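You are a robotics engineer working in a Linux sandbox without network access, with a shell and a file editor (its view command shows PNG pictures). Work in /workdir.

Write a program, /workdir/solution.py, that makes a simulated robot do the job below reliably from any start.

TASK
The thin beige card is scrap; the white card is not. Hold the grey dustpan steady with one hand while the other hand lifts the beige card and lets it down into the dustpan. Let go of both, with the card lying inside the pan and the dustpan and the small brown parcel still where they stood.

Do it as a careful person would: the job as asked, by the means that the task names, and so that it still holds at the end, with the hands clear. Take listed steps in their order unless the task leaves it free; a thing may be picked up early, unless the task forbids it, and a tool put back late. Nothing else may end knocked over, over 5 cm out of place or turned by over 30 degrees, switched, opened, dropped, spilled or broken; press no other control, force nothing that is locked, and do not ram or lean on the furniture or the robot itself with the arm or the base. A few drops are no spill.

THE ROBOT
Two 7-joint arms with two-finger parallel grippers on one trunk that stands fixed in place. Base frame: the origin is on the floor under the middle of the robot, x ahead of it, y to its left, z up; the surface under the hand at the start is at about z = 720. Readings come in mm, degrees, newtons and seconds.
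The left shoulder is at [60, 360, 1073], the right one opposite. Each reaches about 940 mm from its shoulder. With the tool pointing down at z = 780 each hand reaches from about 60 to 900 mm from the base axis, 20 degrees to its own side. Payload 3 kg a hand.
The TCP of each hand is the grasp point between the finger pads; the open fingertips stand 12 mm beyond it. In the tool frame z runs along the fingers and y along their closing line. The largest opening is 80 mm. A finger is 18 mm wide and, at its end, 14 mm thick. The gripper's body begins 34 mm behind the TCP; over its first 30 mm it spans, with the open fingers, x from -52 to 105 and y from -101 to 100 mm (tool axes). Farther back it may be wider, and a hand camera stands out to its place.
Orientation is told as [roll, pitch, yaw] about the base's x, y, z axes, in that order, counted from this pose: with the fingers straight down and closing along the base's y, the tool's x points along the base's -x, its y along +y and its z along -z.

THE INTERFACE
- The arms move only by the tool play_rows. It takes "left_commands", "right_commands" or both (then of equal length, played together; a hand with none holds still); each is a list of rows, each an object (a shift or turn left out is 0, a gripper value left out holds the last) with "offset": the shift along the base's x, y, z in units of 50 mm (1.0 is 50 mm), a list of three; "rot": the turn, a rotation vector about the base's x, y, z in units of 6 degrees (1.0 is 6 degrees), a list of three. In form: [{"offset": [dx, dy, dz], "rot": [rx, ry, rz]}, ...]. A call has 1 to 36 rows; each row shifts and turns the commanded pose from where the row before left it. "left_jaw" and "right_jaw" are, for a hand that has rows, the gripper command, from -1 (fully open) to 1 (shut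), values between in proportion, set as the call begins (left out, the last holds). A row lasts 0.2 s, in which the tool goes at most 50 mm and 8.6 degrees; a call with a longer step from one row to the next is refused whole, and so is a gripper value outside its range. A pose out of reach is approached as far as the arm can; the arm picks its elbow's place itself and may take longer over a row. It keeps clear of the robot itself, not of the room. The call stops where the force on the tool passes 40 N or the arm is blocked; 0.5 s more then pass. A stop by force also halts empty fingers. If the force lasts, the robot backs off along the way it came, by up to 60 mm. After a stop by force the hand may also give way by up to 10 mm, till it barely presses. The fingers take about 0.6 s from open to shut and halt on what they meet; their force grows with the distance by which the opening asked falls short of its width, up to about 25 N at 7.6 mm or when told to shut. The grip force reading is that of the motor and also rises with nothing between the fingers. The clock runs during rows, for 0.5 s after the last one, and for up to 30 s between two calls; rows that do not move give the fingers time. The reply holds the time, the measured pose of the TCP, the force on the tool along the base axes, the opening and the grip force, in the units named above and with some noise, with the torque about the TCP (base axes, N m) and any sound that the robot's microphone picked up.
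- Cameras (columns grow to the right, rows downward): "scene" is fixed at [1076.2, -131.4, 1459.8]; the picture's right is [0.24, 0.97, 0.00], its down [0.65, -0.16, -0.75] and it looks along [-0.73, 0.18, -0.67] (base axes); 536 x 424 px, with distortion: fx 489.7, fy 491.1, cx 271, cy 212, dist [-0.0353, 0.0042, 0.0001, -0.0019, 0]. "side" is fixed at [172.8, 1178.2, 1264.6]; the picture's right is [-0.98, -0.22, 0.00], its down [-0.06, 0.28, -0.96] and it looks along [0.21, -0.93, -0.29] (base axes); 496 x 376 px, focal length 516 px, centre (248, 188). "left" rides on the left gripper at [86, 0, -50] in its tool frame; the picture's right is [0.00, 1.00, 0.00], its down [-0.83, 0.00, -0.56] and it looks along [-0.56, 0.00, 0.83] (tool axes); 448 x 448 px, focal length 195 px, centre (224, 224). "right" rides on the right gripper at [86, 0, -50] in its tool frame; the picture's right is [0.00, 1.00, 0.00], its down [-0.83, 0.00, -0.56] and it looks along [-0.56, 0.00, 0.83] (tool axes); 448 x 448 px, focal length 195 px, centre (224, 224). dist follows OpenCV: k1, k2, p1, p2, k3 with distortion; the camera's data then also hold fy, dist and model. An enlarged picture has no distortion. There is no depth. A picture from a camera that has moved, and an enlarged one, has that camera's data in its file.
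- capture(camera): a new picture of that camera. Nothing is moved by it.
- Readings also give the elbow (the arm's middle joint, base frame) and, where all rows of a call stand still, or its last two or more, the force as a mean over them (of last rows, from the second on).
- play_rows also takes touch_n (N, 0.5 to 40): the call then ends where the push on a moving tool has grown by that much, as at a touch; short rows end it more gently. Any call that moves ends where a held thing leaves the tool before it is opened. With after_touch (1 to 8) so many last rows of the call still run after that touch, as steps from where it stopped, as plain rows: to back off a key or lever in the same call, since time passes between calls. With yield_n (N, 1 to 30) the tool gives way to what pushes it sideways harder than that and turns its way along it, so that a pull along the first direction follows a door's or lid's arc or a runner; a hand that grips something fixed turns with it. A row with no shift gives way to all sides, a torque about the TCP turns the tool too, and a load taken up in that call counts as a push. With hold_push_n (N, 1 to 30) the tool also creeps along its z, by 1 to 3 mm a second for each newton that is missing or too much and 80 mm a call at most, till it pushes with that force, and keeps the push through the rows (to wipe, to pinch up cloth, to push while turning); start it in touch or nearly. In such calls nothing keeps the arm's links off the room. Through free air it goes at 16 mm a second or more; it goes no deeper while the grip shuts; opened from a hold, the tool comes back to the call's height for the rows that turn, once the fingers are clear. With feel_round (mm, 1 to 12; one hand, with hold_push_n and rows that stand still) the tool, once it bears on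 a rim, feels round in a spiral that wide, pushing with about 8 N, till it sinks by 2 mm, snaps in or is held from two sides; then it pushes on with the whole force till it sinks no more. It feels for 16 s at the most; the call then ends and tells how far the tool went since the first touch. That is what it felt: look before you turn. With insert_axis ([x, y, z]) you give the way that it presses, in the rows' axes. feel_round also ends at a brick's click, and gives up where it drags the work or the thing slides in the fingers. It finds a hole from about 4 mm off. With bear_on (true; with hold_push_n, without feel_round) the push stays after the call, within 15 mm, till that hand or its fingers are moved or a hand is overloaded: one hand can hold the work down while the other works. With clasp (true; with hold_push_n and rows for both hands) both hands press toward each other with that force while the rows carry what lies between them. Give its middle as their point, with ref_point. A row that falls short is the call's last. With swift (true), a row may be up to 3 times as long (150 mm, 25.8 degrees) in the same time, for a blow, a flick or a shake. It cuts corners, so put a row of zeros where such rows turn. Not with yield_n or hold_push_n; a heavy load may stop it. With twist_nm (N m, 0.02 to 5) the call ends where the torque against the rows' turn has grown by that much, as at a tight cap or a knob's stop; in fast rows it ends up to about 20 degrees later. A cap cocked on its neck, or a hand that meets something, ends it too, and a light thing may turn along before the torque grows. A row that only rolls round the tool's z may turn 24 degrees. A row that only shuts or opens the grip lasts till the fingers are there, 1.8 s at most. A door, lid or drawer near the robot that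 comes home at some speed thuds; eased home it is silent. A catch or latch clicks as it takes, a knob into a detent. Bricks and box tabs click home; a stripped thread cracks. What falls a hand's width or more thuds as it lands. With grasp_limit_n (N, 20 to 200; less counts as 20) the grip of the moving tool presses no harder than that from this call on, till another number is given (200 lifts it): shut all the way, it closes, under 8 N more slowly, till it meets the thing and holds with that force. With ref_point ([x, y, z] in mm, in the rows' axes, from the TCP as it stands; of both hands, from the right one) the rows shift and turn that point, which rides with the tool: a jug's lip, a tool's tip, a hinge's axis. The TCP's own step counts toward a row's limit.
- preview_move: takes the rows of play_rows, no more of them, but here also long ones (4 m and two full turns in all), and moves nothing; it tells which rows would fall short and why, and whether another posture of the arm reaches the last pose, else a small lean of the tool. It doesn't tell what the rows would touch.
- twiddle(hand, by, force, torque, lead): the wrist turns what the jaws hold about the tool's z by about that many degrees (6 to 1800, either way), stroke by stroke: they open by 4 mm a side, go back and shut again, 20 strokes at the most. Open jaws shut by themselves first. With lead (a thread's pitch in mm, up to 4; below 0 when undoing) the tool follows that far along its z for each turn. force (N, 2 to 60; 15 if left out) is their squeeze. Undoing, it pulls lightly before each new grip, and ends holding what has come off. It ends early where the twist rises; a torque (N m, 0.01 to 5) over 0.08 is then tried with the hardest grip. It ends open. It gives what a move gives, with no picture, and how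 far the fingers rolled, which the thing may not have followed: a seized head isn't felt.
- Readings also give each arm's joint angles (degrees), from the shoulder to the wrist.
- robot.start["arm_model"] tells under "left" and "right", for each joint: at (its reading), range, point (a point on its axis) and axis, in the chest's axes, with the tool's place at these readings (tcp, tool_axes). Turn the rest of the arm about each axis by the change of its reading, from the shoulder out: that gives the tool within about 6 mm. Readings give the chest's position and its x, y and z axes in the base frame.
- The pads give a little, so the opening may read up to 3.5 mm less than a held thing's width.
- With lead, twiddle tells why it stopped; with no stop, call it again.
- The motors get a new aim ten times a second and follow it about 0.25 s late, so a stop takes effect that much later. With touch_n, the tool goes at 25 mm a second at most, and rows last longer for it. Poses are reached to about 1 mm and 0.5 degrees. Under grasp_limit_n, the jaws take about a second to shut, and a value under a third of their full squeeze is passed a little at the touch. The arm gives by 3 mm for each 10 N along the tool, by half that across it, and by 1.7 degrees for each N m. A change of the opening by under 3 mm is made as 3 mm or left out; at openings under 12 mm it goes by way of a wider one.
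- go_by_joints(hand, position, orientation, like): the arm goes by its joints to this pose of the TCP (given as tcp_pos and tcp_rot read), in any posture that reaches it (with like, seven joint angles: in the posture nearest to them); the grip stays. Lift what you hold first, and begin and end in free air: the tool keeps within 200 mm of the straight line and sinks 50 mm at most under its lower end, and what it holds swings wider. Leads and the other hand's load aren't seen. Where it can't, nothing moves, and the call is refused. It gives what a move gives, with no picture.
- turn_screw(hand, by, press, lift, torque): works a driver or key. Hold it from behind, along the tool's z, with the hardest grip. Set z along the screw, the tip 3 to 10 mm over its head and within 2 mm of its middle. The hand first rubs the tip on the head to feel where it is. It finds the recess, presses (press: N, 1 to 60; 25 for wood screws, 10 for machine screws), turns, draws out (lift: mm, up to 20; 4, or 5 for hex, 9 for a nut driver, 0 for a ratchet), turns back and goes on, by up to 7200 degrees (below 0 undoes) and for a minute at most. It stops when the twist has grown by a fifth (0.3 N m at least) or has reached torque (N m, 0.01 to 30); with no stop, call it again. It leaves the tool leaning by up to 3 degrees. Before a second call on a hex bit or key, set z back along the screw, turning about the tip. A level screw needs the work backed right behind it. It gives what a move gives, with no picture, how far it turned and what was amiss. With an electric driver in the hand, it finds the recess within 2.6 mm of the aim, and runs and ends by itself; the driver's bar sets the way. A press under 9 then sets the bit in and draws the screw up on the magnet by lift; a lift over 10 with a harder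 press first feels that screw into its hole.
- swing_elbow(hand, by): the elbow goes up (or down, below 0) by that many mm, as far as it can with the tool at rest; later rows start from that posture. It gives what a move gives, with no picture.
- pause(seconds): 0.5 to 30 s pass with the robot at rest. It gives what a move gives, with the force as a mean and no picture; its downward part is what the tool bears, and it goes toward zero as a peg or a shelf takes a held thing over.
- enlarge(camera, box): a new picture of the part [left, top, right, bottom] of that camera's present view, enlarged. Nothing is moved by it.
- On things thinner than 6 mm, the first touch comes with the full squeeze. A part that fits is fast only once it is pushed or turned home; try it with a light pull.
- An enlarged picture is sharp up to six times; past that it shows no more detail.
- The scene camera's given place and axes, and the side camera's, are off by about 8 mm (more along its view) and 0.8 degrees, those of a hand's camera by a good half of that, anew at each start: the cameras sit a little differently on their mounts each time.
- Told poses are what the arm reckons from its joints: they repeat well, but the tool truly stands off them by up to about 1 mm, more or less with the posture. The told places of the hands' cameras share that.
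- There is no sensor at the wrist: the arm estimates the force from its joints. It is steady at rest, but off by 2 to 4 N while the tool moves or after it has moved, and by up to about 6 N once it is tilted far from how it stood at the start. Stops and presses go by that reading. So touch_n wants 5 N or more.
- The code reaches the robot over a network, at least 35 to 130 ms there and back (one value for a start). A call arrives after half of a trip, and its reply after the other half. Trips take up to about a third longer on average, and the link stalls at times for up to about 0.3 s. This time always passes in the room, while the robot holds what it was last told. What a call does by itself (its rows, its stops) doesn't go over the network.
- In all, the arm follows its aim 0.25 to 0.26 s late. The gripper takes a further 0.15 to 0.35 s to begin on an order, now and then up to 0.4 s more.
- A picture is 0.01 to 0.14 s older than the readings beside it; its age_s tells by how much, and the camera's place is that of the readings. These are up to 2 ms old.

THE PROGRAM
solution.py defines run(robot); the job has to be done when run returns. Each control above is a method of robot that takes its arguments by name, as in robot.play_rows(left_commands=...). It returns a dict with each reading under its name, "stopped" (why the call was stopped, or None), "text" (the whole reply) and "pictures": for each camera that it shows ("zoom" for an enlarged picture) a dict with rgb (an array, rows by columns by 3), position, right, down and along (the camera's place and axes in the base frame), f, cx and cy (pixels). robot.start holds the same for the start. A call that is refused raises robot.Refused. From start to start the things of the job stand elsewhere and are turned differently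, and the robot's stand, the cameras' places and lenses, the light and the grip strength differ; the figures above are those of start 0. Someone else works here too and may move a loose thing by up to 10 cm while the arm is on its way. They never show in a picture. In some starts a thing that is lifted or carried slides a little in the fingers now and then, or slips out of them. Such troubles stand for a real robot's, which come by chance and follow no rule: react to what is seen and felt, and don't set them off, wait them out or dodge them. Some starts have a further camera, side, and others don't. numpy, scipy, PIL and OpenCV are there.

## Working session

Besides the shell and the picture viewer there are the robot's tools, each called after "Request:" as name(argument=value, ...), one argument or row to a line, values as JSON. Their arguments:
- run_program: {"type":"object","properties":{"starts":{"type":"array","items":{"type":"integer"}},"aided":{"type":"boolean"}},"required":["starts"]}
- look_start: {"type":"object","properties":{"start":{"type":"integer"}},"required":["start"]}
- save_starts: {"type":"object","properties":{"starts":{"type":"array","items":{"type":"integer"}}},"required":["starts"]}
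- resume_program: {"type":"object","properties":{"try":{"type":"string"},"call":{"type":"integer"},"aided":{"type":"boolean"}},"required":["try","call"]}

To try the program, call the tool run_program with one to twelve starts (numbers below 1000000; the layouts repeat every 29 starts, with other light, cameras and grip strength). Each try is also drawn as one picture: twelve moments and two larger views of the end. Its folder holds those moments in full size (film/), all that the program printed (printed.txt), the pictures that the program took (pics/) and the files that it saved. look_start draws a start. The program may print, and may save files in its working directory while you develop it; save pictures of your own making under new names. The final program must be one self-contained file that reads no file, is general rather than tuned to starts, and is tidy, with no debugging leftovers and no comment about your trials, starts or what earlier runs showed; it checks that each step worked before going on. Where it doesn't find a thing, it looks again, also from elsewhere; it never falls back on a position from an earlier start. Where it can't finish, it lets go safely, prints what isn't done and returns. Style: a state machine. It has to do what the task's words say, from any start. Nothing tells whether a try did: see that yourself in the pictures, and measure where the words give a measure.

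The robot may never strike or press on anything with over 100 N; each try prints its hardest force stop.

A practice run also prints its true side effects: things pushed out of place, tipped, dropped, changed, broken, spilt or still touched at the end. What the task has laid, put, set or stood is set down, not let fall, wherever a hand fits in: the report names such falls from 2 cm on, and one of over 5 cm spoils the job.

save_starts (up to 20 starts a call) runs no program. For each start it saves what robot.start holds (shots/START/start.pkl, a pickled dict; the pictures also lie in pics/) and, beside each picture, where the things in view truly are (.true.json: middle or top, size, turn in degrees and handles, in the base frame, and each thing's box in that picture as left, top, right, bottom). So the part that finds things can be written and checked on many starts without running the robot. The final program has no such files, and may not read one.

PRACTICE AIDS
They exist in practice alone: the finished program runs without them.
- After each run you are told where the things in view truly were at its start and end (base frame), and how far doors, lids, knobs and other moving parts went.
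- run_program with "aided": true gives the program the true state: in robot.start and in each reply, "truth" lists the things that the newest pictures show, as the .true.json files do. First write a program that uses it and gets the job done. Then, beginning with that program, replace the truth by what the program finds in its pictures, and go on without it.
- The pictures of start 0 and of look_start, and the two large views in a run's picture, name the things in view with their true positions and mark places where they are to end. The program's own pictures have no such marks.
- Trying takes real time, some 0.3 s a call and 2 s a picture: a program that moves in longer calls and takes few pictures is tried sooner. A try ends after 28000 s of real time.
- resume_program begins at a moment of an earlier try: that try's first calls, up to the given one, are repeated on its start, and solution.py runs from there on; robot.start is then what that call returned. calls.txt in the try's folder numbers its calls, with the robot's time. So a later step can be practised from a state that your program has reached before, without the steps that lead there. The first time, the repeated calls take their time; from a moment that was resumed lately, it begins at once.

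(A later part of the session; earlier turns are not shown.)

```bash
cd /workdir && ls && cat src/a_head.py src/b_kin.py src/c_hands.py
```

```text
e1.py
e2.py
geo.py
kin.py
lib0.py
mont.py
pics
plan_test.py
plan_test2.py
runs
sheet.py
shots
solution.py
src
start0
summ.py
viz
"""Hold the dustpan with the right hand while the left hand lays the beige card in it.

Lengths are in mm and angles in degrees, in the robot's base frame.
"""
import itertools

import cv2
import numpy as np
from scipy.spatial.transform import Rotation

UP = np.array([0.0, 0.0, 1.0])
DOWN = np.diag([-1.0, 1.0, -1.0])                       # tool axes, fingers straight down
LEVEL = np.array([[0.0, 0, 1], [1, 0, 0], [0, 1, 0]])   # fingers ahead, closing vertically
FINGERTIP = 12.0                                        # from the TCP to the fingers' ends
FINGER_HALF_WIDTH = 9.0
FULL_OPENING = 80.0

TABLE_Z = 720.0
# The things, each in its own frame, with the origin under its middle.
CARD_HALF = np.array([37.5, 60.0])
PARCEL_HALF = np.array([75.0, 100.0])
PARCEL_HEIGHT = 100.0
PAN_BACK, PAN_LIP, PAN_FRONT = -42.0, 126.5, 171.5      # x runs from the handle to the lip
PAN_SIDE, PAN_WALL, PAN_FLOOR = 121.0, 49.0, 2.0
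HANDLE_END, HANDLE_RADIUS = -171.0, 11.0


def handle_height(x):
    """Height of the handle's axis over the table."""
    return 49.0 - 0.09 * (x + 118.0)


def wall_height(x):
    """Height of a side wall's rim over the table."""
    return min(PAN_WALL, PAN_WALL - 0.285 * (x - 10.0))


# ---------------------------------------------------------------- geometry

def turn(axis, degrees):
    return Rotation.from_euler(axis, degrees, degrees=True).as_matrix()


def heading(degrees):
    return np.array([np.cos(np.radians(degrees)), np.sin(np.radians(degrees)), 0.0])


def wrap(degrees, period=360.0):
    return (degrees + period / 2) % period - period / 2


def aimed(direction, pitch):
    """Tool axes with the fingers pitched down along a direction, one above the other."""
    return turn("z", direction) @ turn("y", pitch) @ LEVEL


def to_world(place, points):
    """Points of a thing's frame in the base frame; place is (x, y, z, yaw)."""
    return np.asarray(points, float) @ turn("z", place[3]).T + place[:3]


def to_local(place, points):
    return (np.asarray(points, float) - place[:3]) @ turn("z", place[3])


def rectangle(half):
    return np.array([[-1, -1, 0], [1, -1, 0], [1, 1, 0], [-1, 1, 0]]) * np.append(half, 0)


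def floor_margin(pan, points, front=PAN_LIP):
    """How far the outermost of the points lies inside the pan's floor."""
    x, y, _ = to_local(pan, points).T
    return min(x.min() - PAN_BACK, front - x.max(), PAN_SIDE - np.abs(y).max())


# ---------------------------------------------------------------- arms and clearance

# Balls (x, y, z, radius) that cover the gripper and its camera, in tool axes.
HAND_BALLS = np.array(
    [[0, y, -66, 32] for y in (-70, -35, 0, 35, 70)]
    + [[0, y, -48, 14] for y in (-87, 87)]
    + [[0, y, -125, 36] for y in (-50, 50)]
    + [[0, 0, z, 50] for z in (-135, -190, -240)]
    + [[-32, 0, -56, 22], [55, 0, -72, 20], [88, 0, -56, 24]], float)
FINGER_BALLS = np.array([[0, y, z, 12] for y in (-47, 47) for z in (0, -22)], float)


class Arm:
    """Kinematics of one arm, for many postures at a time."""

    def __init__(self, start, hand):
        model = start["arm_model"][hand]
        chest, axes = np.array(start["chest position"]), np.array(start["chest axes"])
        self.zero = np.array(model["at"])
        self.low, self.high = np.array(model["range"]).T
        self.points = np.array(model["point"]) @ axes + chest
        self.axes = np.array(model["axis"]) @ axes
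        self.axes /= np.linalg.norm(self.axes, axis=1, keepdims=True)
        self.cross = [np.cross(np.eye(3), axis) for axis in self.axes]
        self.tcp = np.array(model["tcp"]) @ axes + chest
        self.tool = Rotation.from_matrix((np.array(model["tool_axes"]) @ axes).T).as_matrix()

    def forward(self, joints):
        """TCP, tool axes, joint points and joint axes."""
        angles = np.radians(joints - self.zero)[:, :, None, None]
        rot, shift = np.tile(np.eye(3), (len(joints), 1, 1)), np.zeros((len(joints), 3))
        points, axes = [], []
        for i, (point, cross) in enumerate(zip(self.points, self.cross)):
            points.append(rot @ point + shift)
            axes.append(rot @ self.axes[i])
            rot = rot @ (np.eye(3) + np.sin(angles[:, i]) * cross
                         + (1 - np.cos(angles[:, i])) * (cross @ cross))
            shift = points[-1] - rot @ point
        return rot @ self.tcp + shift, rot @ self.tool, np.stack(points, 1), np.stack(axes, 1)

    def follow(self, joints, positions, rotations):
        """Joints after a short step of the tool, by the least motion, and the miss in mm."""
        for _ in range(3):
            tcp, tool, points, axes = self.forward(joints)
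            twist = Rotation.from_matrix(rotations @ tool.transpose(0, 2, 1)).as_rotvec()
            error = np.hstack([(positions - tcp) / 300, twist])
            jacobian = np.concatenate([np.cross(axes, tcp[:, None] - points) / 300, axes], 2)
            free = np.ones(joints.shape + (1,))
            for _ in range(2):
                part = jacobian * free
                square = part.transpose(0, 2, 1) @ part + 1e-3 * np.eye(6)
                step = np.degrees(part @ np.linalg.solve(square, error[..., None]))[..., 0]
                free[(joints + step < self.low + 3) | (joints + step > self.high - 3)] = 0
            joints = np.clip(joints + np.clip(step, -20, 20), self.low + 3, self.high - 3)
        return joints, 300 * np.linalg.norm(error, axis=1)

    def slack(self, joints):
        return np.minimum(joints - self.low, self.high - joints).min(axis=1)

    def balls(self, joints):
        """Balls that cover the arm: its upper part, its forearm and hand, and its fingers."""
        tcp, tool, points, axes = self.forward(joints)
        shoulder, upper, elbow, wrist = (points[:, i] for i in (0, 2, 3, 4))
        fore = axes[:, 4] * np.sign(np.sum(axes[:, 4] * (elbow - wrist), 1, keepdims=True))

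        def group(balls):
            return np.stack([np.c_[centre, np.full(len(joints), r)] for centre, r in balls], 1)

        def carried(balls):
            return group([(tcp + tool @ ball[:3], ball[3]) for ball in balls])

        trunk = group([(shoulder - UP * d, r) for d, r in ((100, 62), (190, 66), (280, 78))]
                      + [(shoulder + axes[:, 1] * d, 62) for d in (-55, 55)]
                      + [(shoulder + (upper - shoulder) * k, 62) for k in (0.35, 0.6, 0.85)])
        forearm = group([(elbow + axes[:, 3] * d, 60) for d in (-55, 55)]
                        + [(wrist + fore * d, 58) for d in (310, 250)]
                        + [(wrist + fore * d + axes[:, 5] * s, r) for d, s, r in
                           ((195, 35, 50), (135, 75, 38), (70, 80, 40), (0, 70, 48), (0, 5, 52))])
        return trunk, np.concatenate([forearm, carried(HAND_BALLS)], 1), carried(FINGER_BALLS)


def ball_gap(some, others):
    """Least distance between two sets of balls, for each posture."""
    a, b = some[..., :, None, :], others[..., None, :, :]
    gaps = np.linalg.norm(a[..., :3] - b[..., :3], axis=-1) - a[..., 3] - b[..., 3]
    return gaps.min(axis=(-1, -2))


def block(place, low, high):
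    """An obstacle: a box between two corners, in a thing's frame."""
    low, high = np.array(low, float), np.array(high, float)
    return to_world(place, (low + high) / 2), turn("z", place[3]), (high - low) / 2


def block_gap(balls, blocks):
    least = np.full(len(balls), np.inf)
    for centre, axes, half in blocks:
        over = np.abs((balls[..., :3] - centre) @ axes) - half
        distance = np.linalg.norm(np.maximum(over, 0), axis=-1) + np.minimum(over.max(-1), 0)
        least = np.minimum(least, (distance - balls[..., 3]).min(axis=1))
    return least


def pan_blocks(pan):
    blocks = [block(pan, [PAN_BACK - 2, -PAN_SIDE, 0], [PAN_BACK + 8, PAN_SIDE, PAN_WALL]),
              block(pan, [HANDLE_END, -HANDLE_RADIUS, 30], [PAN_BACK, HANDLE_RADIUS, 64])]
    for side, x in itertools.product((-PAN_SIDE, PAN_SIDE), (10, 50, 90, 130)):
        blocks.append(block(pan, [PAN_BACK, side - 2, 0], [x + 40, side + 2, wall_height(x)]))
    return blocks


def parcel_block(parcel):
    return block(parcel, [*-PARCEL_HALF, 0], [*PARCEL_HALF, PARCEL_HEIGHT + 1])


def steps_between(start, end, stride, swing):
    """How many steps lead from pose to pose, and the whole turn as a rotation vector."""
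    twist = Rotation.from_matrix(end[1] @ start[1].T).as_rotvec(degrees=True)
    count = max(np.linalg.norm(end[0] - start[0]) / stride, np.linalg.norm(twist) / swing, 1)
    return int(np.ceil(count)), twist


def rehearse(arm, joints, routes):
    """Yield the joints and misses, step by step, along routes of equally many poses."""
    joints = np.broadcast_to(joints, (len(routes), 7))
    poses = list(zip(*arm.forward(joints)[:2]))
    for goals in zip(*routes):
        counts, twists = zip(*(steps_between(a, b, 35, 10) for a, b in zip(poses, goals)))
        p0, r0 = (np.array(part) for part in zip(*poses))
        p1 = np.array([goal[0] for goal in goals])
        for share in np.linspace(0, 1, max(counts) + 1)[1:]:
            turned = Rotation.from_rotvec(np.array(twists) * share, degrees=True).as_matrix()
            joints, miss = arm.follow(joints, p0 + (p1 - p0) * share, turned @ r0)
            yield joints, miss
        poses = goals


# ---------------------------------------------------------------- moving

ORIGIN = np.zeros(4)
PLATFORM = block(ORIGIN, [-200, -500, 660], [165, 500, 740])
TABLE = block(ORIGIN, [230, -2000, 0], [2000, 2000, TABLE_Z])
LOW_CLUTTER = block(ORIGIN, [230, -2000, 0], [2000, 2000, TABLE_Z + 35])
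TALL_CLUTTER = block(ORIGIN, [750, -2000, 0], [2000, 2000, TABLE_Z + 230])


def yaw_and_tilt(rotation):
    """Split tool axes into a yaw and a tilt that is counted in the yawed frame."""
    x, y, z, w = Rotation.from_matrix(rotation @ DOWN).as_quat()
    yaw = wrap(2 * np.degrees(np.arctan2(z, w)))
    return yaw, Rotation.from_matrix(turn("z", -yaw) @ rotation @ DOWN).as_rotvec()


def detours(start, goal, count, dice):
    """Pairs of poses to pass between two poses: plain ways first, then scattered ones."""
    (yaw0, tilt0), (yaw1, tilt1) = yaw_and_tilt(start[1]), yaw_and_tilt(goal[1])
    short = wrap(yaw1 - yaw0)
    for i in range(count):
        sweep = short - 360 * np.sign(short) if i % 2 and abs(short) > 70 else short
        if i < 4:
            shares = turns = np.array([0.33, 0.67])
            shifts, upright = np.outer([1, 1], UP * (70 if i > 1 else 0)), 1.0
        else:
            shares = dice.uniform([0.0, 0.55], [0.45, 1.0])
            turns = np.sort(np.clip(shares + dice.normal(0, 0.2, 2), 0, 1))
            shifts = dice.normal([30, 0, 45], [50, 60, 45], (2, 3))
            upright = dice.choice([1.0, 0.6])
        yield [(start[0] + (goal[0] - start[0]) * share + shift,
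                turn("z", yaw0 + sweep * t)
                @ Rotation.from_rotvec((tilt0 + (tilt1 - tilt0) * t) * upright).as_matrix() @ DOWN)
               for share, t, shift in zip(shares, turns, shifts)]


class Trouble(Exception):
    """A step did not work; the state machine decides what comes next."""


class Way:
    """A rehearsed way to a piece of work."""

    def __init__(self, cost, index, vias, work, postures):
        self.cost, self.index, self.vias, self.work = cost, index, vias, work
        self.postures = postures


class Hands:
    """The robot's two hands: readings, moves, and the search for clear ways."""

    def __init__(self, robot):
        self.robot = robot
        self.readings = dict(robot.start)
        self.arms = {hand: Arm(robot.start, hand) for hand in ("left", "right")}
        self.dice = np.random.default_rng(0)

    def read(self, hand, name):
        return np.array(self.readings[f"{hand}_{name}"], float)

    def pose(self, hand):
        return self.read(hand, "tcp_pos"), turn("xyz", self.read(hand, "tcp_rot")) @ DOWN

    def balls(self, hand, joints=None):
        joints = self.read(hand, "joint angles")[None] if joints is None else joints
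        return np.concatenate(self.arms[hand].balls(joints), 1)

    def play(self, hand, rows, opening=None, **options):
        """Play rows, and return why they were stopped, if they were."""
        if opening is not None:
            options[f"{hand}_jaw"] = 1 - 2 * opening / FULL_OPENING
        for first in range(0, len(rows), 36):
            try:
                reply = self.robot.play_rows(**{f"{hand}_commands": rows[first:first + 36]},
                                             **options)
            except self.robot.Refused as refusal:
                raise Trouble(f"a move was refused: {refusal}") from refusal
            self.readings.update(reply)
            if reply["stopped"]:
                return reply["stopped"]
        return None

    def move(self, hand, poses, stride=35.0, swing=7.0, **options):
        """Go straight from pose to pose, by at most stride mm and swing degrees a row."""
        rows, last = [], self.pose(hand)
        for pose in poses:
            count, twist = steps_between(last, pose, stride, swing)
            rows += [{"offset": ((pose[0] - last[0]) / count / 50).tolist(),
                      "rot": (twist / count / 6).tolist()}] * count
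            last = pose
        return self.play(hand, rows, **options)

    def reach(self, hand, poses, within=4.0, **options):
        """Move through free air, and make sure of having arrived."""
        stopped = self.move(hand, poses, **options)
        if not stopped and not self.is_at(hand, poses[-1], within):
            stopped = self.move(hand, poses[-1:], stride=10.0, swing=3.0)
        if stopped or not self.is_at(hand, poses[-1], within):
            raise Trouble(f"the {hand} hand did not arrive ({stopped or 'it fell short'})")

    def is_at(self, hand, pose, within):
        position, rotation = self.pose(hand)
        angle = np.degrees(Rotation.from_matrix(rotation @ pose[1].T).magnitude())
        return np.linalg.norm(position - pose[0]) < within and angle < 0.6 * within

    def shift(self, hand, offset, **options):
        position, rotation = self.pose(hand)
        return self.move(hand, [(position + offset, rotation)], **options)

    def grip(self, hand, opening, **options):
        """Set the fingers, wait for them, and return their opening and force."""
        self.play(hand, [{"offset": [0.0, 0.0, 0.0]}] * 6, opening, **options)
        return float(self.read(hand, "width")), float(self.read(hand, "grip_force"))

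    def judge(self, hand, joints, routes, blocks, other, load=None, in_air=True):
        """Cost of each route, infinite if it is unsafe or out of reach, and its last posture."""
        arm, cost = self.arms[hand], np.zeros(len(routes))
        blocks = [PLATFORM, TALL_CLUTTER, *blocks]
        last = joints
        for joints, miss in rehearse(arm, joints, routes):
            trunk, forearm, fingers = arm.balls(joints)
            moving = np.concatenate([forearm, fingers], 1)
            if load is not None and in_air:
                tcp, tool = arm.forward(joints)[:2]
                centres = tcp[:, None] + load @ tool.transpose(0, 2, 1)
                moving = np.concatenate([moving, np.insert(centres, 3, 5.0, axis=2)], 1)
                cost += 0.002 * np.maximum(0, 380 - centres[..., 0].mean(1))
            gaps = [(block_gap(moving if in_air else forearm, blocks), 2.0, 30.0),
                    (ball_gap(trunk, moving[:, 7:]), 5.0, 35.0),
                    (arm.slack(joints), 0.0, 12.0)]
            if other is not None:
                gaps.append((ball_gap(moving, other), 8.0, 70.0))
            for gap, least, wanted in gaps:
                cost += np.maximum(0, 1 - gap / wanted) ** 2 + 100 * (gap < least)
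            cost += 0.004 * np.linalg.norm(joints - last, axis=1) + 1e4 * (miss > 12)
            last = joints
        return cost, joints

    def ways(self, hand, works, blocks, load=None, joints=None, alone=False, tries=6):
        """Rehearse ways to each piece of work, a list of poses; the cheapest come first."""
        joints = self.read(hand, "joint angles") if joints is None else joints
        other = None if alone else self.balls("left" if hand == "right" else "right")
        start = [part[0] for part in self.arms[hand].forward(joints[None])[:2]]
        options = [(i, vias) for i, work in enumerate(works)
                   for vias in detours(start, work[0], tries, self.dice)]
        cost, posture = self.judge(hand, joints, [vias + works[i][:1] for i, vias in options],
                                   blocks + [LOW_CLUTTER], other, load)
        postures = [posture]
        for k in range(1, len(works[0])):
            more, posture = self.judge(hand, posture, [works[i][k:k + 1] for i, _ in options],
                                       blocks + [TABLE], other, in_air=False)
            cost += more
            postures.append(posture)
        best = {}
        for n in np.argsort(cost):
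            i, vias = options[n]
            best.setdefault(i, Way(cost[n], i, vias, works[i], np.array(postures)[:, n]))
        return list(best.values())

    def travel(self, hand, works, blocks, load=None, extra=None, **options):
        """Go to the first pose of the best piece of work, and return its index."""
        extra = np.zeros(len(works)) if extra is None else extra
        chosen = list(range(len(works)))
        if len(works) > 5:
            first = sorted(self.ways(hand, works, blocks, load, tries=8),
                           key=lambda way: way.cost + extra[way.index])
            chosen = [way.index for way in first[:5]]
        for tries in (120, 400):
            ways = self.ways(hand, [works[i] for i in chosen], blocks, load,
                             tries=tries // len(chosen))
            way = min(ways, key=lambda way: way.cost + extra[chosen[way.index]])
            log("way", hand, chosen[way.index], round(way.cost, 1), way.postures[-1])
            if way.cost < 100:
                self.reach(hand, way.vias + way.work[:1], **options)
                return chosen[way.index]
        raise Trouble(f"there is no clear way for the {hand} hand")
```

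```bash
cd /workdir && cat src/d_truth.py src/e_job.py; for s in 9 10 7; do echo == $s; cat runs/005_start$s/log.txt; done
```

```text
_log=open('log.txt','w',buffering=1)
np.set_printoptions(precision=1,suppress=True,linewidth=200)
def log(*a): print(*a,file=_log)
import pickle
class Eyes:
    def __init__(s,robot,hands): s.robot=robot; s.hands=hands; s.known={}; s.n=0; s.take(robot.start)
    def take(s,r):
        T=r['truth']['things'] if isinstance(r['truth'],dict) else r['truth']; s.fresh=[]
        for t in T:
            n=t['name']
            if n=='contents card' and abs(t['yaw']+104)<2 and t['centre'][2]==720 and t['centre'][0]>600 and t['centre'][1]>300: continue
            if n in('contents card','dustpan','small parcel'): s.known[n]=t; s.fresh.append(n)
    def shot(s,cam,tag,P=None,rad=0):
        r=s.robot.capture(camera=cam); s.take(r); p=r['pictures'][cam]; pics=[p]
        if P is not None:
            d=np.array(P)-p['position']; z=d@p['along']; u=np.array([p['f']*(d@p['right'])/z+p['cx'],p['f']*(d@p['down'])/z+p['cy']]); h=min(p['f']*rad/z,200)
            u=np.clip(u,h,np.array(p['rgb'].shape[1::-1])-h)
            pics.append(s.robot.enlarge(camera=cam,box=[int(u[0]-h),int(u[1]-h),int(u[0]+h),int(u[1]+h)])['pictures']['zoom'])
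        s.n+=1
        pickle.dump(dict(cam=cam,tag=tag,pics=pics,truth=dict(s.known),fresh=s.fresh,readings={k:v for k,v in s.hands.readings.items() if k.startswith(('left_','right_'))}),open(f'shot{s.n:02d}.pkl','wb'))
    def pan(s,cam,zoom=False):
        s.shot(cam,'pan',s.known['dustpan']['centre'] if zoom else None,220); t=s.known['dustpan']; log('T pan',t['centre'],t['yaw'],t['tilt'])
        yaw=np.degrees(np.arctan2(t['centre'][1]-t['handles'][0][1],t['centre'][0]-t['handles'][0][0]))
        return np.array([*t['centre'][:2],720,(yaw+t['yaw'])/2])
    def card(s,cam,zoom=False):
        s.shot(cam,'card',s.known['contents card']['centre'] if zoom else None,150); c=s.known['contents card']; b=s.known['small parcel']
        log('T card',c['centre'],c['yaw'],c['tilt'],b['centre'],b['yaw'])
        return np.array([*b['centre'][:2],720,wrap(b['yaw']+90,180)]),np.array([*c['centre'][:2],c['centre'][2]+.5,wrap(c['yaw']+90,180)])
    def note(s,tag):
        s.shot('scene',tag,s.known['contents card']['centre'] if tag=='none' else None,150)
        if 'contents card' not in s.fresh: s.shot('left',tag)
        c=s.known['contents card']; p,R=s.hands.pose('left'); t=s.known['dustpan']
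        log('T',tag,'contents card' in s.fresh,c['centre'],c['yaw'],c['tilt'],c['foot_top_z'],'in tool',R.T@(c['centre']-p),'pan',t['centre'],t['yaw'],t['tilt'])

# ---------------------------------------------------------------- the pieces of work

HOME = {"left": (np.array([390.0, 250.0, 1080.0]), turn("y", 15) @ DOWN),
        "right": (np.array([400.0, -300.0, 1080.0]), turn("y", 15) @ DOWN)}

SLIDE_OPENING = 32.0        # between the two fingertips that slide the card
SLIDE_SPOT = 18.0           # they press this far beyond the card's middle
PINCH_SKEW = 35.0           # of the card and the hand, from square to the edge
PINCH_PITCH = 15.0
PINCH_DEPTH = 21.0          # of the card between the fingers
PINCH_GAP = 3.0             # between the fingertips and the side of what bears the card
BALANCE = 10.0              # the card's middle stays this far inside the edge
LAY_PITCH = 70.0
LAY_GAP = 5.0               # under the card's edge when the fingers begin to open


def holds(pan):
    """Ways to hold the pan: (poses, opening to come with, width of what is held, cost)."""
    found = []
    for x, lean, roll, side in itertools.product((-105, -135), (-15, 0, 15, 28), (-12, 0, 12),
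                                                 (0, 180)):
        if lean <= 0 or x < -120:
            found.append(([x, 0, handle_height(x)], turn("x", roll) @ turn("y", -lean), side,
                          70.0, 2 * HANDLE_RADIUS, 0.5 * abs(roll) + side / 60))
    for y in (-PAN_SIDE, PAN_SIDE):
        found.append(([100, y, 23], turn("y", 45), 0, 36.0, 2.0, 30.0))
    for point, lean, side, opening, width, cost in found:
        position, rotation = to_world(pan, point), turn("z", pan[3]) @ lean @ turn("z", side) @ DOWN
        yield [(position + UP * 55, rotation), (position, rotation)], opening, width, cost


def slides(card, goal):
    """Ways to press two fingertips on the card and take it to the goal."""
    works = []
    for side, lean in itertools.product((0, 180), (0, 15, 28)):
        local = turn("y", lean) @ turn("z", side) @ DOWN
        edge = FINGER_HALF_WIDTH * np.sign(lean) * (turn("y", lean) @ [1, 0, 0])
        tcp = np.array([SLIDE_SPOT, 0, 0]) - FINGERTIP * local[:, 2] - edge
        first, last = ((to_world(place, tcp), turn("z", place[3]) @ local) for place in (card, goal))
        works.append([(first[0] + UP * 60, first[1]), first, last, (last[0] + UP * 60, last[1])])
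    return works


def overhanging(edge, along):
    """Where the card can be pinched; the edge's x points inward and its y along it."""
    return np.append(to_world(edge, [BALANCE, along, 0]), edge[3] + PINCH_SKEW)


def pinch_spot(card, edge):
    """Where along the card's near side the fingers go, and how deep they get there."""
    inward = heading(card[3] - edge[3])[0]
    for along in np.arange(0.0, 20.0, 2.0) * np.sign(wrap(card[3] - edge[3])):
        corners = to_world(card, [[-CARD_HALF[0], along + side, 0]
                                  for side in (-FINGER_HALF_WIDTH, FINGER_HALF_WIDTH)])
        depth = (-PINCH_GAP - to_local(edge, corners)[:, 0].max()) / inward
        if depth >= PINCH_DEPTH:
            break
    return along, min(depth, PINCH_DEPTH + 2)


def pinch(card, along, depth, pitch=PINCH_PITCH):
    """Poses to look from, to come from, and to pinch at; the lower finger tips the card up."""
    rotation = aimed(card[3], pitch)
    far_side = to_world(card, [CARD_HALF[0] + 2, along, 2.0])
    position = far_side - rotation[:, 2] * (2 * CARD_HALF[0] - depth + FINGERTIP)
    aside = -heading(card[3] + 90)
    return [(position + 70 * aside - 30 * heading(card[3]) + UP * 100, aimed(card[3], pitch + 25)),
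            (position - 35 * heading(card[3]), rotation), (position, rotation)]


def held_card(along, depth):
    """Points of the pinched card in tool axes."""
    xs = np.linspace(-CARD_HALF[1], CARD_HALF[1], 4) - along
    zs = np.linspace(0, 2 * CARD_HALF[0], 3) - depth + FINGERTIP
    return np.array([[x, 0, z] for x in xs for z in zs])


def leaning(foot, direction, along, slope, opening, rest):
    """The pose in which the card stands on its far side and leans on the lower finger.

    foot is the middle of that side, and rest the distance of the contact from the fingertip.
    """
    rotation = aimed(direction, LAY_PITCH)
    contact = foot + along * rotation[:, 0] - 2 * CARD_HALF[0] * aimed(direction, slope)[:, 2]
    return contact + rotation @ [0, opening / 2, rest - FINGERTIP], rotation


def lays(pan, along, depth):
    """Places to lay the card: (foot, direction, poses, cost)."""
    for direction in pan[3] + np.arange(0.0, 360.0, 15.0):
        ahead, across = heading(direction), heading(direction + 90)
        card = np.array([side * CARD_HALF[1] * across - back * ahead
                         for side in (-1, 1) for back in (0, 2 * CARD_HALF[0])])
        hand = np.array([(along + side) * across - 160 * ahead for side in (-30, 30)])
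        spots = []
        for x, y in itertools.product(range(-20, 126, 10), range(-100, 101, 10)):
            foot = to_world(pan, [x, y, PAN_FLOOR])
            margin = min(floor_margin(pan, foot + card), floor_margin(pan, foot + hand, 230))
            if margin >= 16:
                spots.append((min(margin, 32), foot))
        picks = {max(range(len(spots)), key=lambda i: 3 * spots[i][0] + spots[i][1] @ heading(d))
                 for d in pan[3] + np.array([0, 180])} if spots else ()
        for margin, foot in (spots[i] for i in picks):
            down = leaning(foot + UP * LAY_GAP, direction, along, LAY_PITCH, 0, depth)
            low = leaning(foot, direction, along, 13, FULL_OPENING, 12)
            yield foot, direction, [(down[0] + UP * 55, down[1]), down, low], 0.25 * (32 - margin)


# ---------------------------------------------------------------- the job

class Job:
    """The state machine: each state does one step, checks it, and names the next state."""

    def __init__(self, robot):
        self.hands = Hands(robot)
        self.eyes = Eyes(robot, self.hands)
        self.pan = self.parcel = self.card = None
        self.grasp = None
        self.lay = None
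        self.empty_force = None

    def blocks(self):
        return ((pan_blocks(self.pan) if self.pan is not None else [])
                + ([parcel_block(self.parcel)] if self.parcel is not None else []))

    def parcel_edge(self):
        return np.append(to_world(self.parcel, [-PARCEL_HALF[0], 0, PARCEL_HEIGHT + 0.5]), self.parcel[3])

    def survey(self):
        for hand in ("left", "right"):
            self.hands.travel(hand, [[HOME[hand]]], self.blocks())
        self.empty_force = self.hands.grip("left", 0)[1]
        self.hands.grip("left", FULL_OPENING)
        self.pan = self.eyes.pan("right", True)
        self.parcel, self.card = self.eyes.card("left", True)
        return self.hold_pan

    def hold_pan(self):
        hands = self.hands
        goal = overhanging(self.parcel_edge(), -35)
        taking = hands.ways("left", [pinch(goal, 10, PINCH_DEPTH)], self.blocks(), alone=True, tries=40)[0]
        options = list(lays(self.pan, 10, PINCH_DEPTH))
        laying = [way for way in hands.ways("left", [option[2] for option in options], self.blocks(),
                                            joints=taking.postures[0], alone=True) if way.cost < 1e4]
        lay_cost = np.array([way.cost % 100 + options[way.index][3] for way in laying])
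        lay_balls = hands.balls("left", np.array([way.postures[-1] for way in laying]))
        take_balls = hands.balls("left", taking.postures)
        options = list(holds(self.pan))
        extra = np.zeros(len(options))
        for way in hands.ways("right", [option[0] for option in options], self.blocks(), alone=True):
            balls = hands.balls("right", way.postures[-1:])
            gap = np.minimum(ball_gap(balls, lay_balls), ball_gap(balls, take_balls).min())
            extra[way.index] = options[way.index][3] + (lay_cost + 150 * np.maximum(0, 1 - gap / 80) ** 2).min()
        k = hands.travel("right", [option[0] for option in options], self.blocks(), extra=extra)
        poses, opening, width, _ = options[k]
        log("hold", k, to_local(self.pan, poses[1][0]), yaw_and_tilt(poses[1][1]), extra[k])
        hands.grip("right", opening)
        self.eyes.pan("right")
        hands.reach("right", poses[1:], stride=12.0)
        log("grip", hands.grip("right", 0), hands.read("right", "force"))
        self.eyes.pan("right")
        return self.slide_card

    def slide_card(self):
        hands = self.hands
        goal = overhanging(self.parcel_edge(), -35)
        works = slides(self.card, goal)
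        work = works[hands.travel("left", works, self.blocks(), opening=SLIDE_OPENING)]
        self.eyes.card("left")
        hands.reach("left", [(work[1][0] + UP * 8, work[1][1])], stride=15.0)
        log("touch", hands.shift("left", -UP * 14, stride=2.0, touch_n=5.0), hands.pose("left")[0] - work[1][0], hands.read("left", "force"))
        sunk = hands.pose("left")[0] - work[1][0]
        hands.move("left", [(work[2][0] + UP * sunk[2], work[2][1])], stride=4.0, swing=3.0)
        log("slid", hands.pose("left")[0] - work[2][0], hands.read("left", "force"))
        hands.reach("left", work[3:], stride=15.0)
        hands.grip("left", FULL_OPENING)
        self.parcel, self.card = self.eyes.card("left")
        log("goal", goal, self.card)
        return self.pinch_card

    def pinch_card(self):
        hands = self.hands
        self.grasp = pinch_spot(self.card, self.parcel_edge())
        log("grasp", self.grasp)
        work = pinch(self.card, *self.grasp)
        hands.travel("left", [work], self.blocks())
        self.eyes.card("left")
        hands.reach("left", work[1:2], stride=25.0)
        self.eyes.card("left")
        hands.reach("left", work[2:], stride=8.0)
        log("pinched", hands.grip("left", 0), self.empty_force)
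        self.eyes.note("pinched")
        hands.reach("left", [(work[2][0] + UP * 25, work[2][1]),
                             (work[2][0] + UP * 60 - 90 * heading(self.parcel[3] + 90), work[2][1])], stride=20.0)
        return self.carry_card

    def carry_card(self):
        options = list(lays(self.pan, *self.grasp))
        k = self.hands.travel("left", [option[2] for option in options], self.blocks(),
                              held_card(*self.grasp), np.array([option[3] for option in options]))
        self.lay = options[k]
        log("lay", to_local(self.pan, self.lay[0]), self.lay[1], self.hands.read("left", "grip_force"))
        self.eyes.note("carried")
        return self.lay_card

    def lay_card(self):
        hands = self.hands
        foot, direction, poses, _ = self.lay
        along, depth = self.grasp
        hands.reach("left", poses[1:2], stride=10.0)
        self.eyes.note("down")
        hands.grip("left", 24.0)
        self.eyes.note("loose")
        hands.move("left", [leaning(foot, direction, along, 56, 36, 16)], stride=2.0, opening=36)
        hands.move("left", [leaning(foot, direction, along, 40, FULL_OPENING, 16)], stride=3.0, opening=FULL_OPENING)
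        self.eyes.note("open")
        hands.move("left", [leaning(foot, direction, along, slope, FULL_OPENING, rest)
                            for slope, rest in ((30, 16), (20, 15), (13, 12))], stride=5.0)
        self.eyes.note("low")
        hands.shift("left", -15 * heading(direction), stride=3.0)
        self.eyes.note("off")
        hands.shift("left", UP * 110, stride=25.0)
        self.eyes.card("left")
        return self.let_go

    def let_go(self):
        hands = self.hands
        hands.grip("right", 40.0 if hands.read("right", "width") < 10 else 70.0)
        hands.shift("right", UP * 55, stride=15.0)
        for hand in ("left", "right"):
            hands.travel(hand, [[HOME[hand]]], self.blocks(), opening=FULL_OPENING)
        self.eyes.pan("right", True)
        self.eyes.note("end")
        return None

    def run(self):
        state = self.survey
        while state:
            log("STATE", state.__name__, self.hands.readings["t"])
            state = state()


def run(robot):
    Job(robot).run()
== 9
STATE survey 0.0
way left 0 0.2 [ 23.3 -26.9  -6.4 142.2   1.7  78.9  17.4]
way right 0 0.1 [ -0.1 -27.2   8.  142.2   5.4  79.8   4.9]
T pan [380.0, -388.0, 752.0] 111.0 0
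T card [350.0, 294.0, 820.0] -90.0 0 [400.0, 300.0, 770.0] -90.0
STATE hold_pan 9.6
way right 32 1.3 [ -11.9   24.   -14.8  138.1   35.    46.2 -168.1]
hold 32 [-135.    -0.    50.5] (np.float64(110.86277943278026), array([ 0. , -0.5,  0. ])) 2.143464946376435
T pan [380.0, -388.0, 752.0] 111.0 0
grip (21.8, 22.1) [ 0.6 -0.9  0.7]
T pan [380.0, -388.0, 752.0] 111.0 0
STATE slide_card 24.4
way left 2 0.4 [ 18.8 -11.5 -11.5 159.8  20.3  54.4  27.7]
T card [350.0, 294.0, 820.0] -90.0 0 [400.0, 300.0, 770.0] -90.0
touch stopped in row 7 (left hand): the force on the tool changed by as much as was asked; the commanded pose now lies on the row's line, as far along as the tool got [ 0.6 -0.3  0.1] [-0.8 -0.7  1.9]
slid [0.5 0.5 0.5] [-0.9 -0.8  1.5]
T card [432.0, 332.0, 820.0] -91.0 0 [400.0, 300.0, 770.0] -90.0
goal [335.  265.  820.5  35. ] [432.  332.  820.5  -1. ]
STATE pinch_card 37.4
grasp (np.float64(-18.0), np.float64(-72.35966050047591))
way left 0 251388.2 [  13.3  -88.4 -161.   171.   139.9    7.5  -28.5]
way left 0 282790.6 [  13.3  -88.4 -161.   171.   140.     7.5  -28.6]
== 10
STATE survey 0.0
way left 0 0.2 [ 21.6 -26.9  -4.9 142.2   2.3  78.9  16.8]
way right 0 0.1 [  3.2 -27.    5.  142.2   4.2  79.7   6. ]
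T pan [467.0, -266.0, 752.0] -85.0 0
T card [400.0, 294.0, 820.0] -90.0 0 [450.0, 300.0, 770.0] -90.0
STATE hold_pan 8.5
way right 36 3.0 [-12.9  24.   -5.5 151.9  64.3  48.8   4. ]
hold 36 [ 100. -121.   23.] (np.float64(-84.83712968761614), array([-0. ,  0.8,  0. ])) 117.64257812464167
T pan [467.0, -266.0, 752.0] -85.0 0
grip (2.9, 35.1) [-0.5  0.8  0.6]
T pan [467.0, -267.0, 752.0] -85.0 0
STATE slide_card 22.8
way left 1 0.4 [ 18.8  -9.8  -8.  158.4  14.   42.7  34.9]
T card [400.0, 294.0, 820.0] -90.0 0 [450.0, 300.0, 770.0] -90.0
touch stopped in row 6 (left hand): the force on the tool changed by as much as was asked; the commanded pose now lies on the row's line, as far along as the tool got [ 0.3 -1.4  0.9] [ 1.2 -1.7  4. ]
slid [-0.4  0.2  0.8] [ 0.9 -0.6  0.9]
T card [400.0, 293.0, 820.0] -90.0 0 [450.0, 300.0, 770.0] -90.0
goal [385.  265.  820.5  35. ] [400.  293.  820.5   0. ]
STATE pinch_card 35.6
grasp (np.float64(0.0), np.float64(9.5))
way left 0 171999.4 [  35.   -95.8 -161.   171.   132.    33.6  -18. ]
way left 0 172482.6 [ -7.1 -95.2 161.  164.  161.    6.5 -90.7]
== 7
STATE survey 0.0
way left 0 0.2 [-26.  -34.   36.9 141.2  20.6  83.5  -2. ]
way right 0 0.1 [  1.6 -27.1   6.5 142.1   4.8  79.8   5.5]
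T pan [441.0, -291.0, 752.0] -4.0 0
T card [400.0, 194.0, 820.0] -90.0 0 [450.0, 200.0, 770.0] -90.0
STATE hold_pan 9.2
way right 21 14.5 [  88.2  -62.5 -110.6  168.5 -104.4   59.  -100.4]
hold 21 [-135.    -0.    50.5] (np.float64(176.06073774857612), array([0., 0., 0.])) 93.43621578099263
T pan [441.0, -291.0, 752.0] -4.0 0
```

```bash
cd /workdir && ls runs/005_start9 runs/005_start9/film runs/005_start9/pics; cat runs/005_start9/calls.txt | cut -c1-200; cat runs/005_start9/printed.txt | tail -20; cat sheet.py
```

```text
runs/005_start9:
calls.txt
film
film.png
log.txt
pics
printed.txt
shot01.pkl
shot02.pkl
shot03.pkl
shot04.pkl
shot05.pkl
shot06.pkl
solution.py

runs/005_start9/film:
00_0s.png
01_7s.png
02_7s.png
03_18s.png
04_18s.png
05_24s.png
06_24s.png
07_31s.png
08_31s.png
09_37s.png
10_37s.png
11_37s.png

runs/005_start9/pics:
000_left.json
000_left.png
000_right.json
000_right.png
000_scene.json
000_scene.png
000_side.json
000_side.png
006_right.json
006_right.png
007_zoom.json
007_zoom.png
008_left.json
008_left.png
009_zoom.json
009_zoom.png
013_right.json
013_right.png
017_right.json
017_right.png
019_left.json
019_left.png
027_left.json
027_left.png
1 2.6 s play_rows
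2 4.6 s play_rows
3 7.2 s play_rows
4 9.6 s play_rows
5 9.7 s capture
6 9.8 s enlarge
7 9.9 s capture
8 9.9 s enlarge
9 17.9 s play_rows
10 20.1 s play_rows
11 20.2 s capture
12 21.8 s play_rows
13 24.4 s play_rows
14 24.5 s capture
15 27.3 s play_rows
16 27.3 s capture
17 28.7 s play_rows
18 30.6 s play_rows
19 33.6 s play_rows
20 35.0 s play_rows
21 37.4 s play_rows
22 37.5 s capture
Traceback (most recent call last):
  File "solution.py", line 668, in run
    Job(robot).run()
    ~~~~~~~~~~~~~~^^
  File "solution.py", line 664, in run
    state = state()
  File "solution.py", line 610, in pinch_card
    hands.travel("left", [work], self.blocks())
    ~~~~~~~~~~~~^^^^^^^^^^^^^^^^^^^^^^^^^^^^^^^
  File "solution.py", line 388, in travel
    raise Trouble(f"there is no clear way for the {hand} hand")
<run_path>.Trouble: there is no clear way for the left hand
import sys,cv2,numpy as np,os
out=sys.argv[1]; cols=int(sys.argv[2]); sz=int(sys.argv[3]); ims=[]
for f in sys.argv[4:]:
    im=cv2.imread(f); h,w=im.shape[:2]; k=min(sz/w,sz/h); im=cv2.resize(im,None,fx=k,fy=k,interpolation=cv2.INTER_AREA if k<1 else cv2.INTER_CUBIC)
    c=np.zeros((sz,sz,3),np.uint8); c[:im.shape[0],:im.shape[1]]=im[:sz,:sz]
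    cv2.putText(c,f.replace('runs/','').replace('/pics','')[-32:-4]+f' {w}',(4,16),0,.5,(0,255,255),1); ims.append(c)
while len(ims)%cols: ims.append(np.zeros_like(ims[0]))
cv2.imwrite(out,np.vstack([np.hstack(ims[i:i+cols]) for i in range(0,len(ims),cols)]))
```

```bash
cd /workdir && python3 sheet.py viz/s9.png 4 400 runs/005_start9/pics/019_left.png runs/005_start9/pics/027_left.png runs/005_start9/film/07_31s.png runs/005_start9/film/10_37s.png runs/005_start10/pics/019_left.png runs/005_start10/pics/027_left.png runs/005_start10/film/07*.png runs/005_start10/film/10*.png
```

```text
(no output)
```

View /workdir/viz/s9.png

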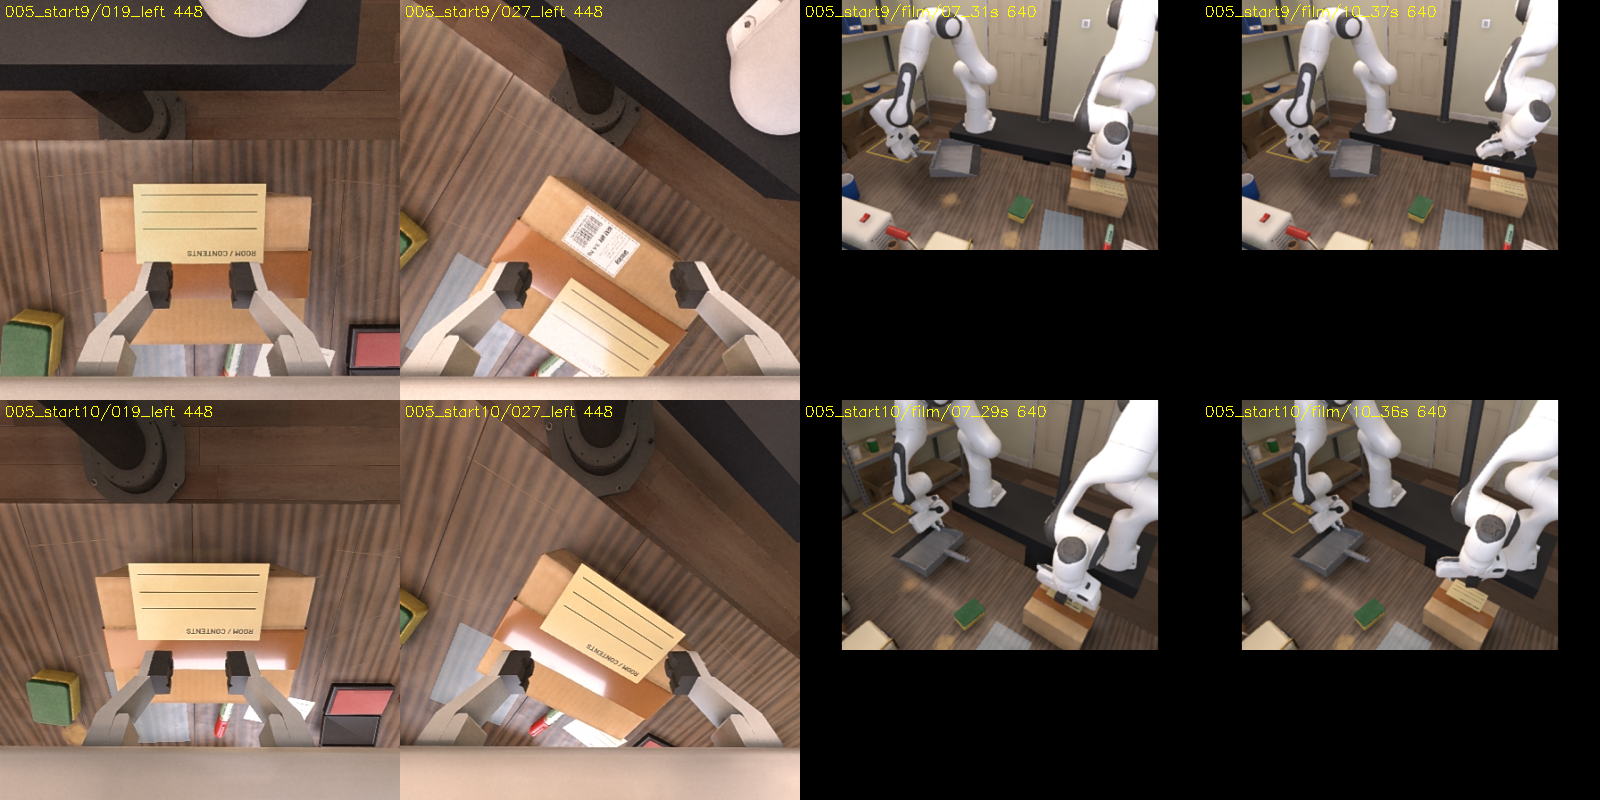

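```bash
cd /workdir && python3 -c "
import cv2,numpy as np,glob
ims=[]
for f in ['runs/005_start9/film/06_24s.png','runs/005_start9/film/07_31s.png','runs/005_start9/film/08_31s.png','runs/005_start9/film/10_37s.png']:
    im=cv2.imread(f); print(im.shape); ims.append(cv2.resize(im[180:380,400:600],(400,400),interpolation=cv2.INTER_CUBIC))
cv2.imwrite('viz/s9b.png',np.hstack(ims))
"
```

```text
(400, 640, 3)
(400, 640, 3)
(400, 640, 3)
(400, 640, 3)
```

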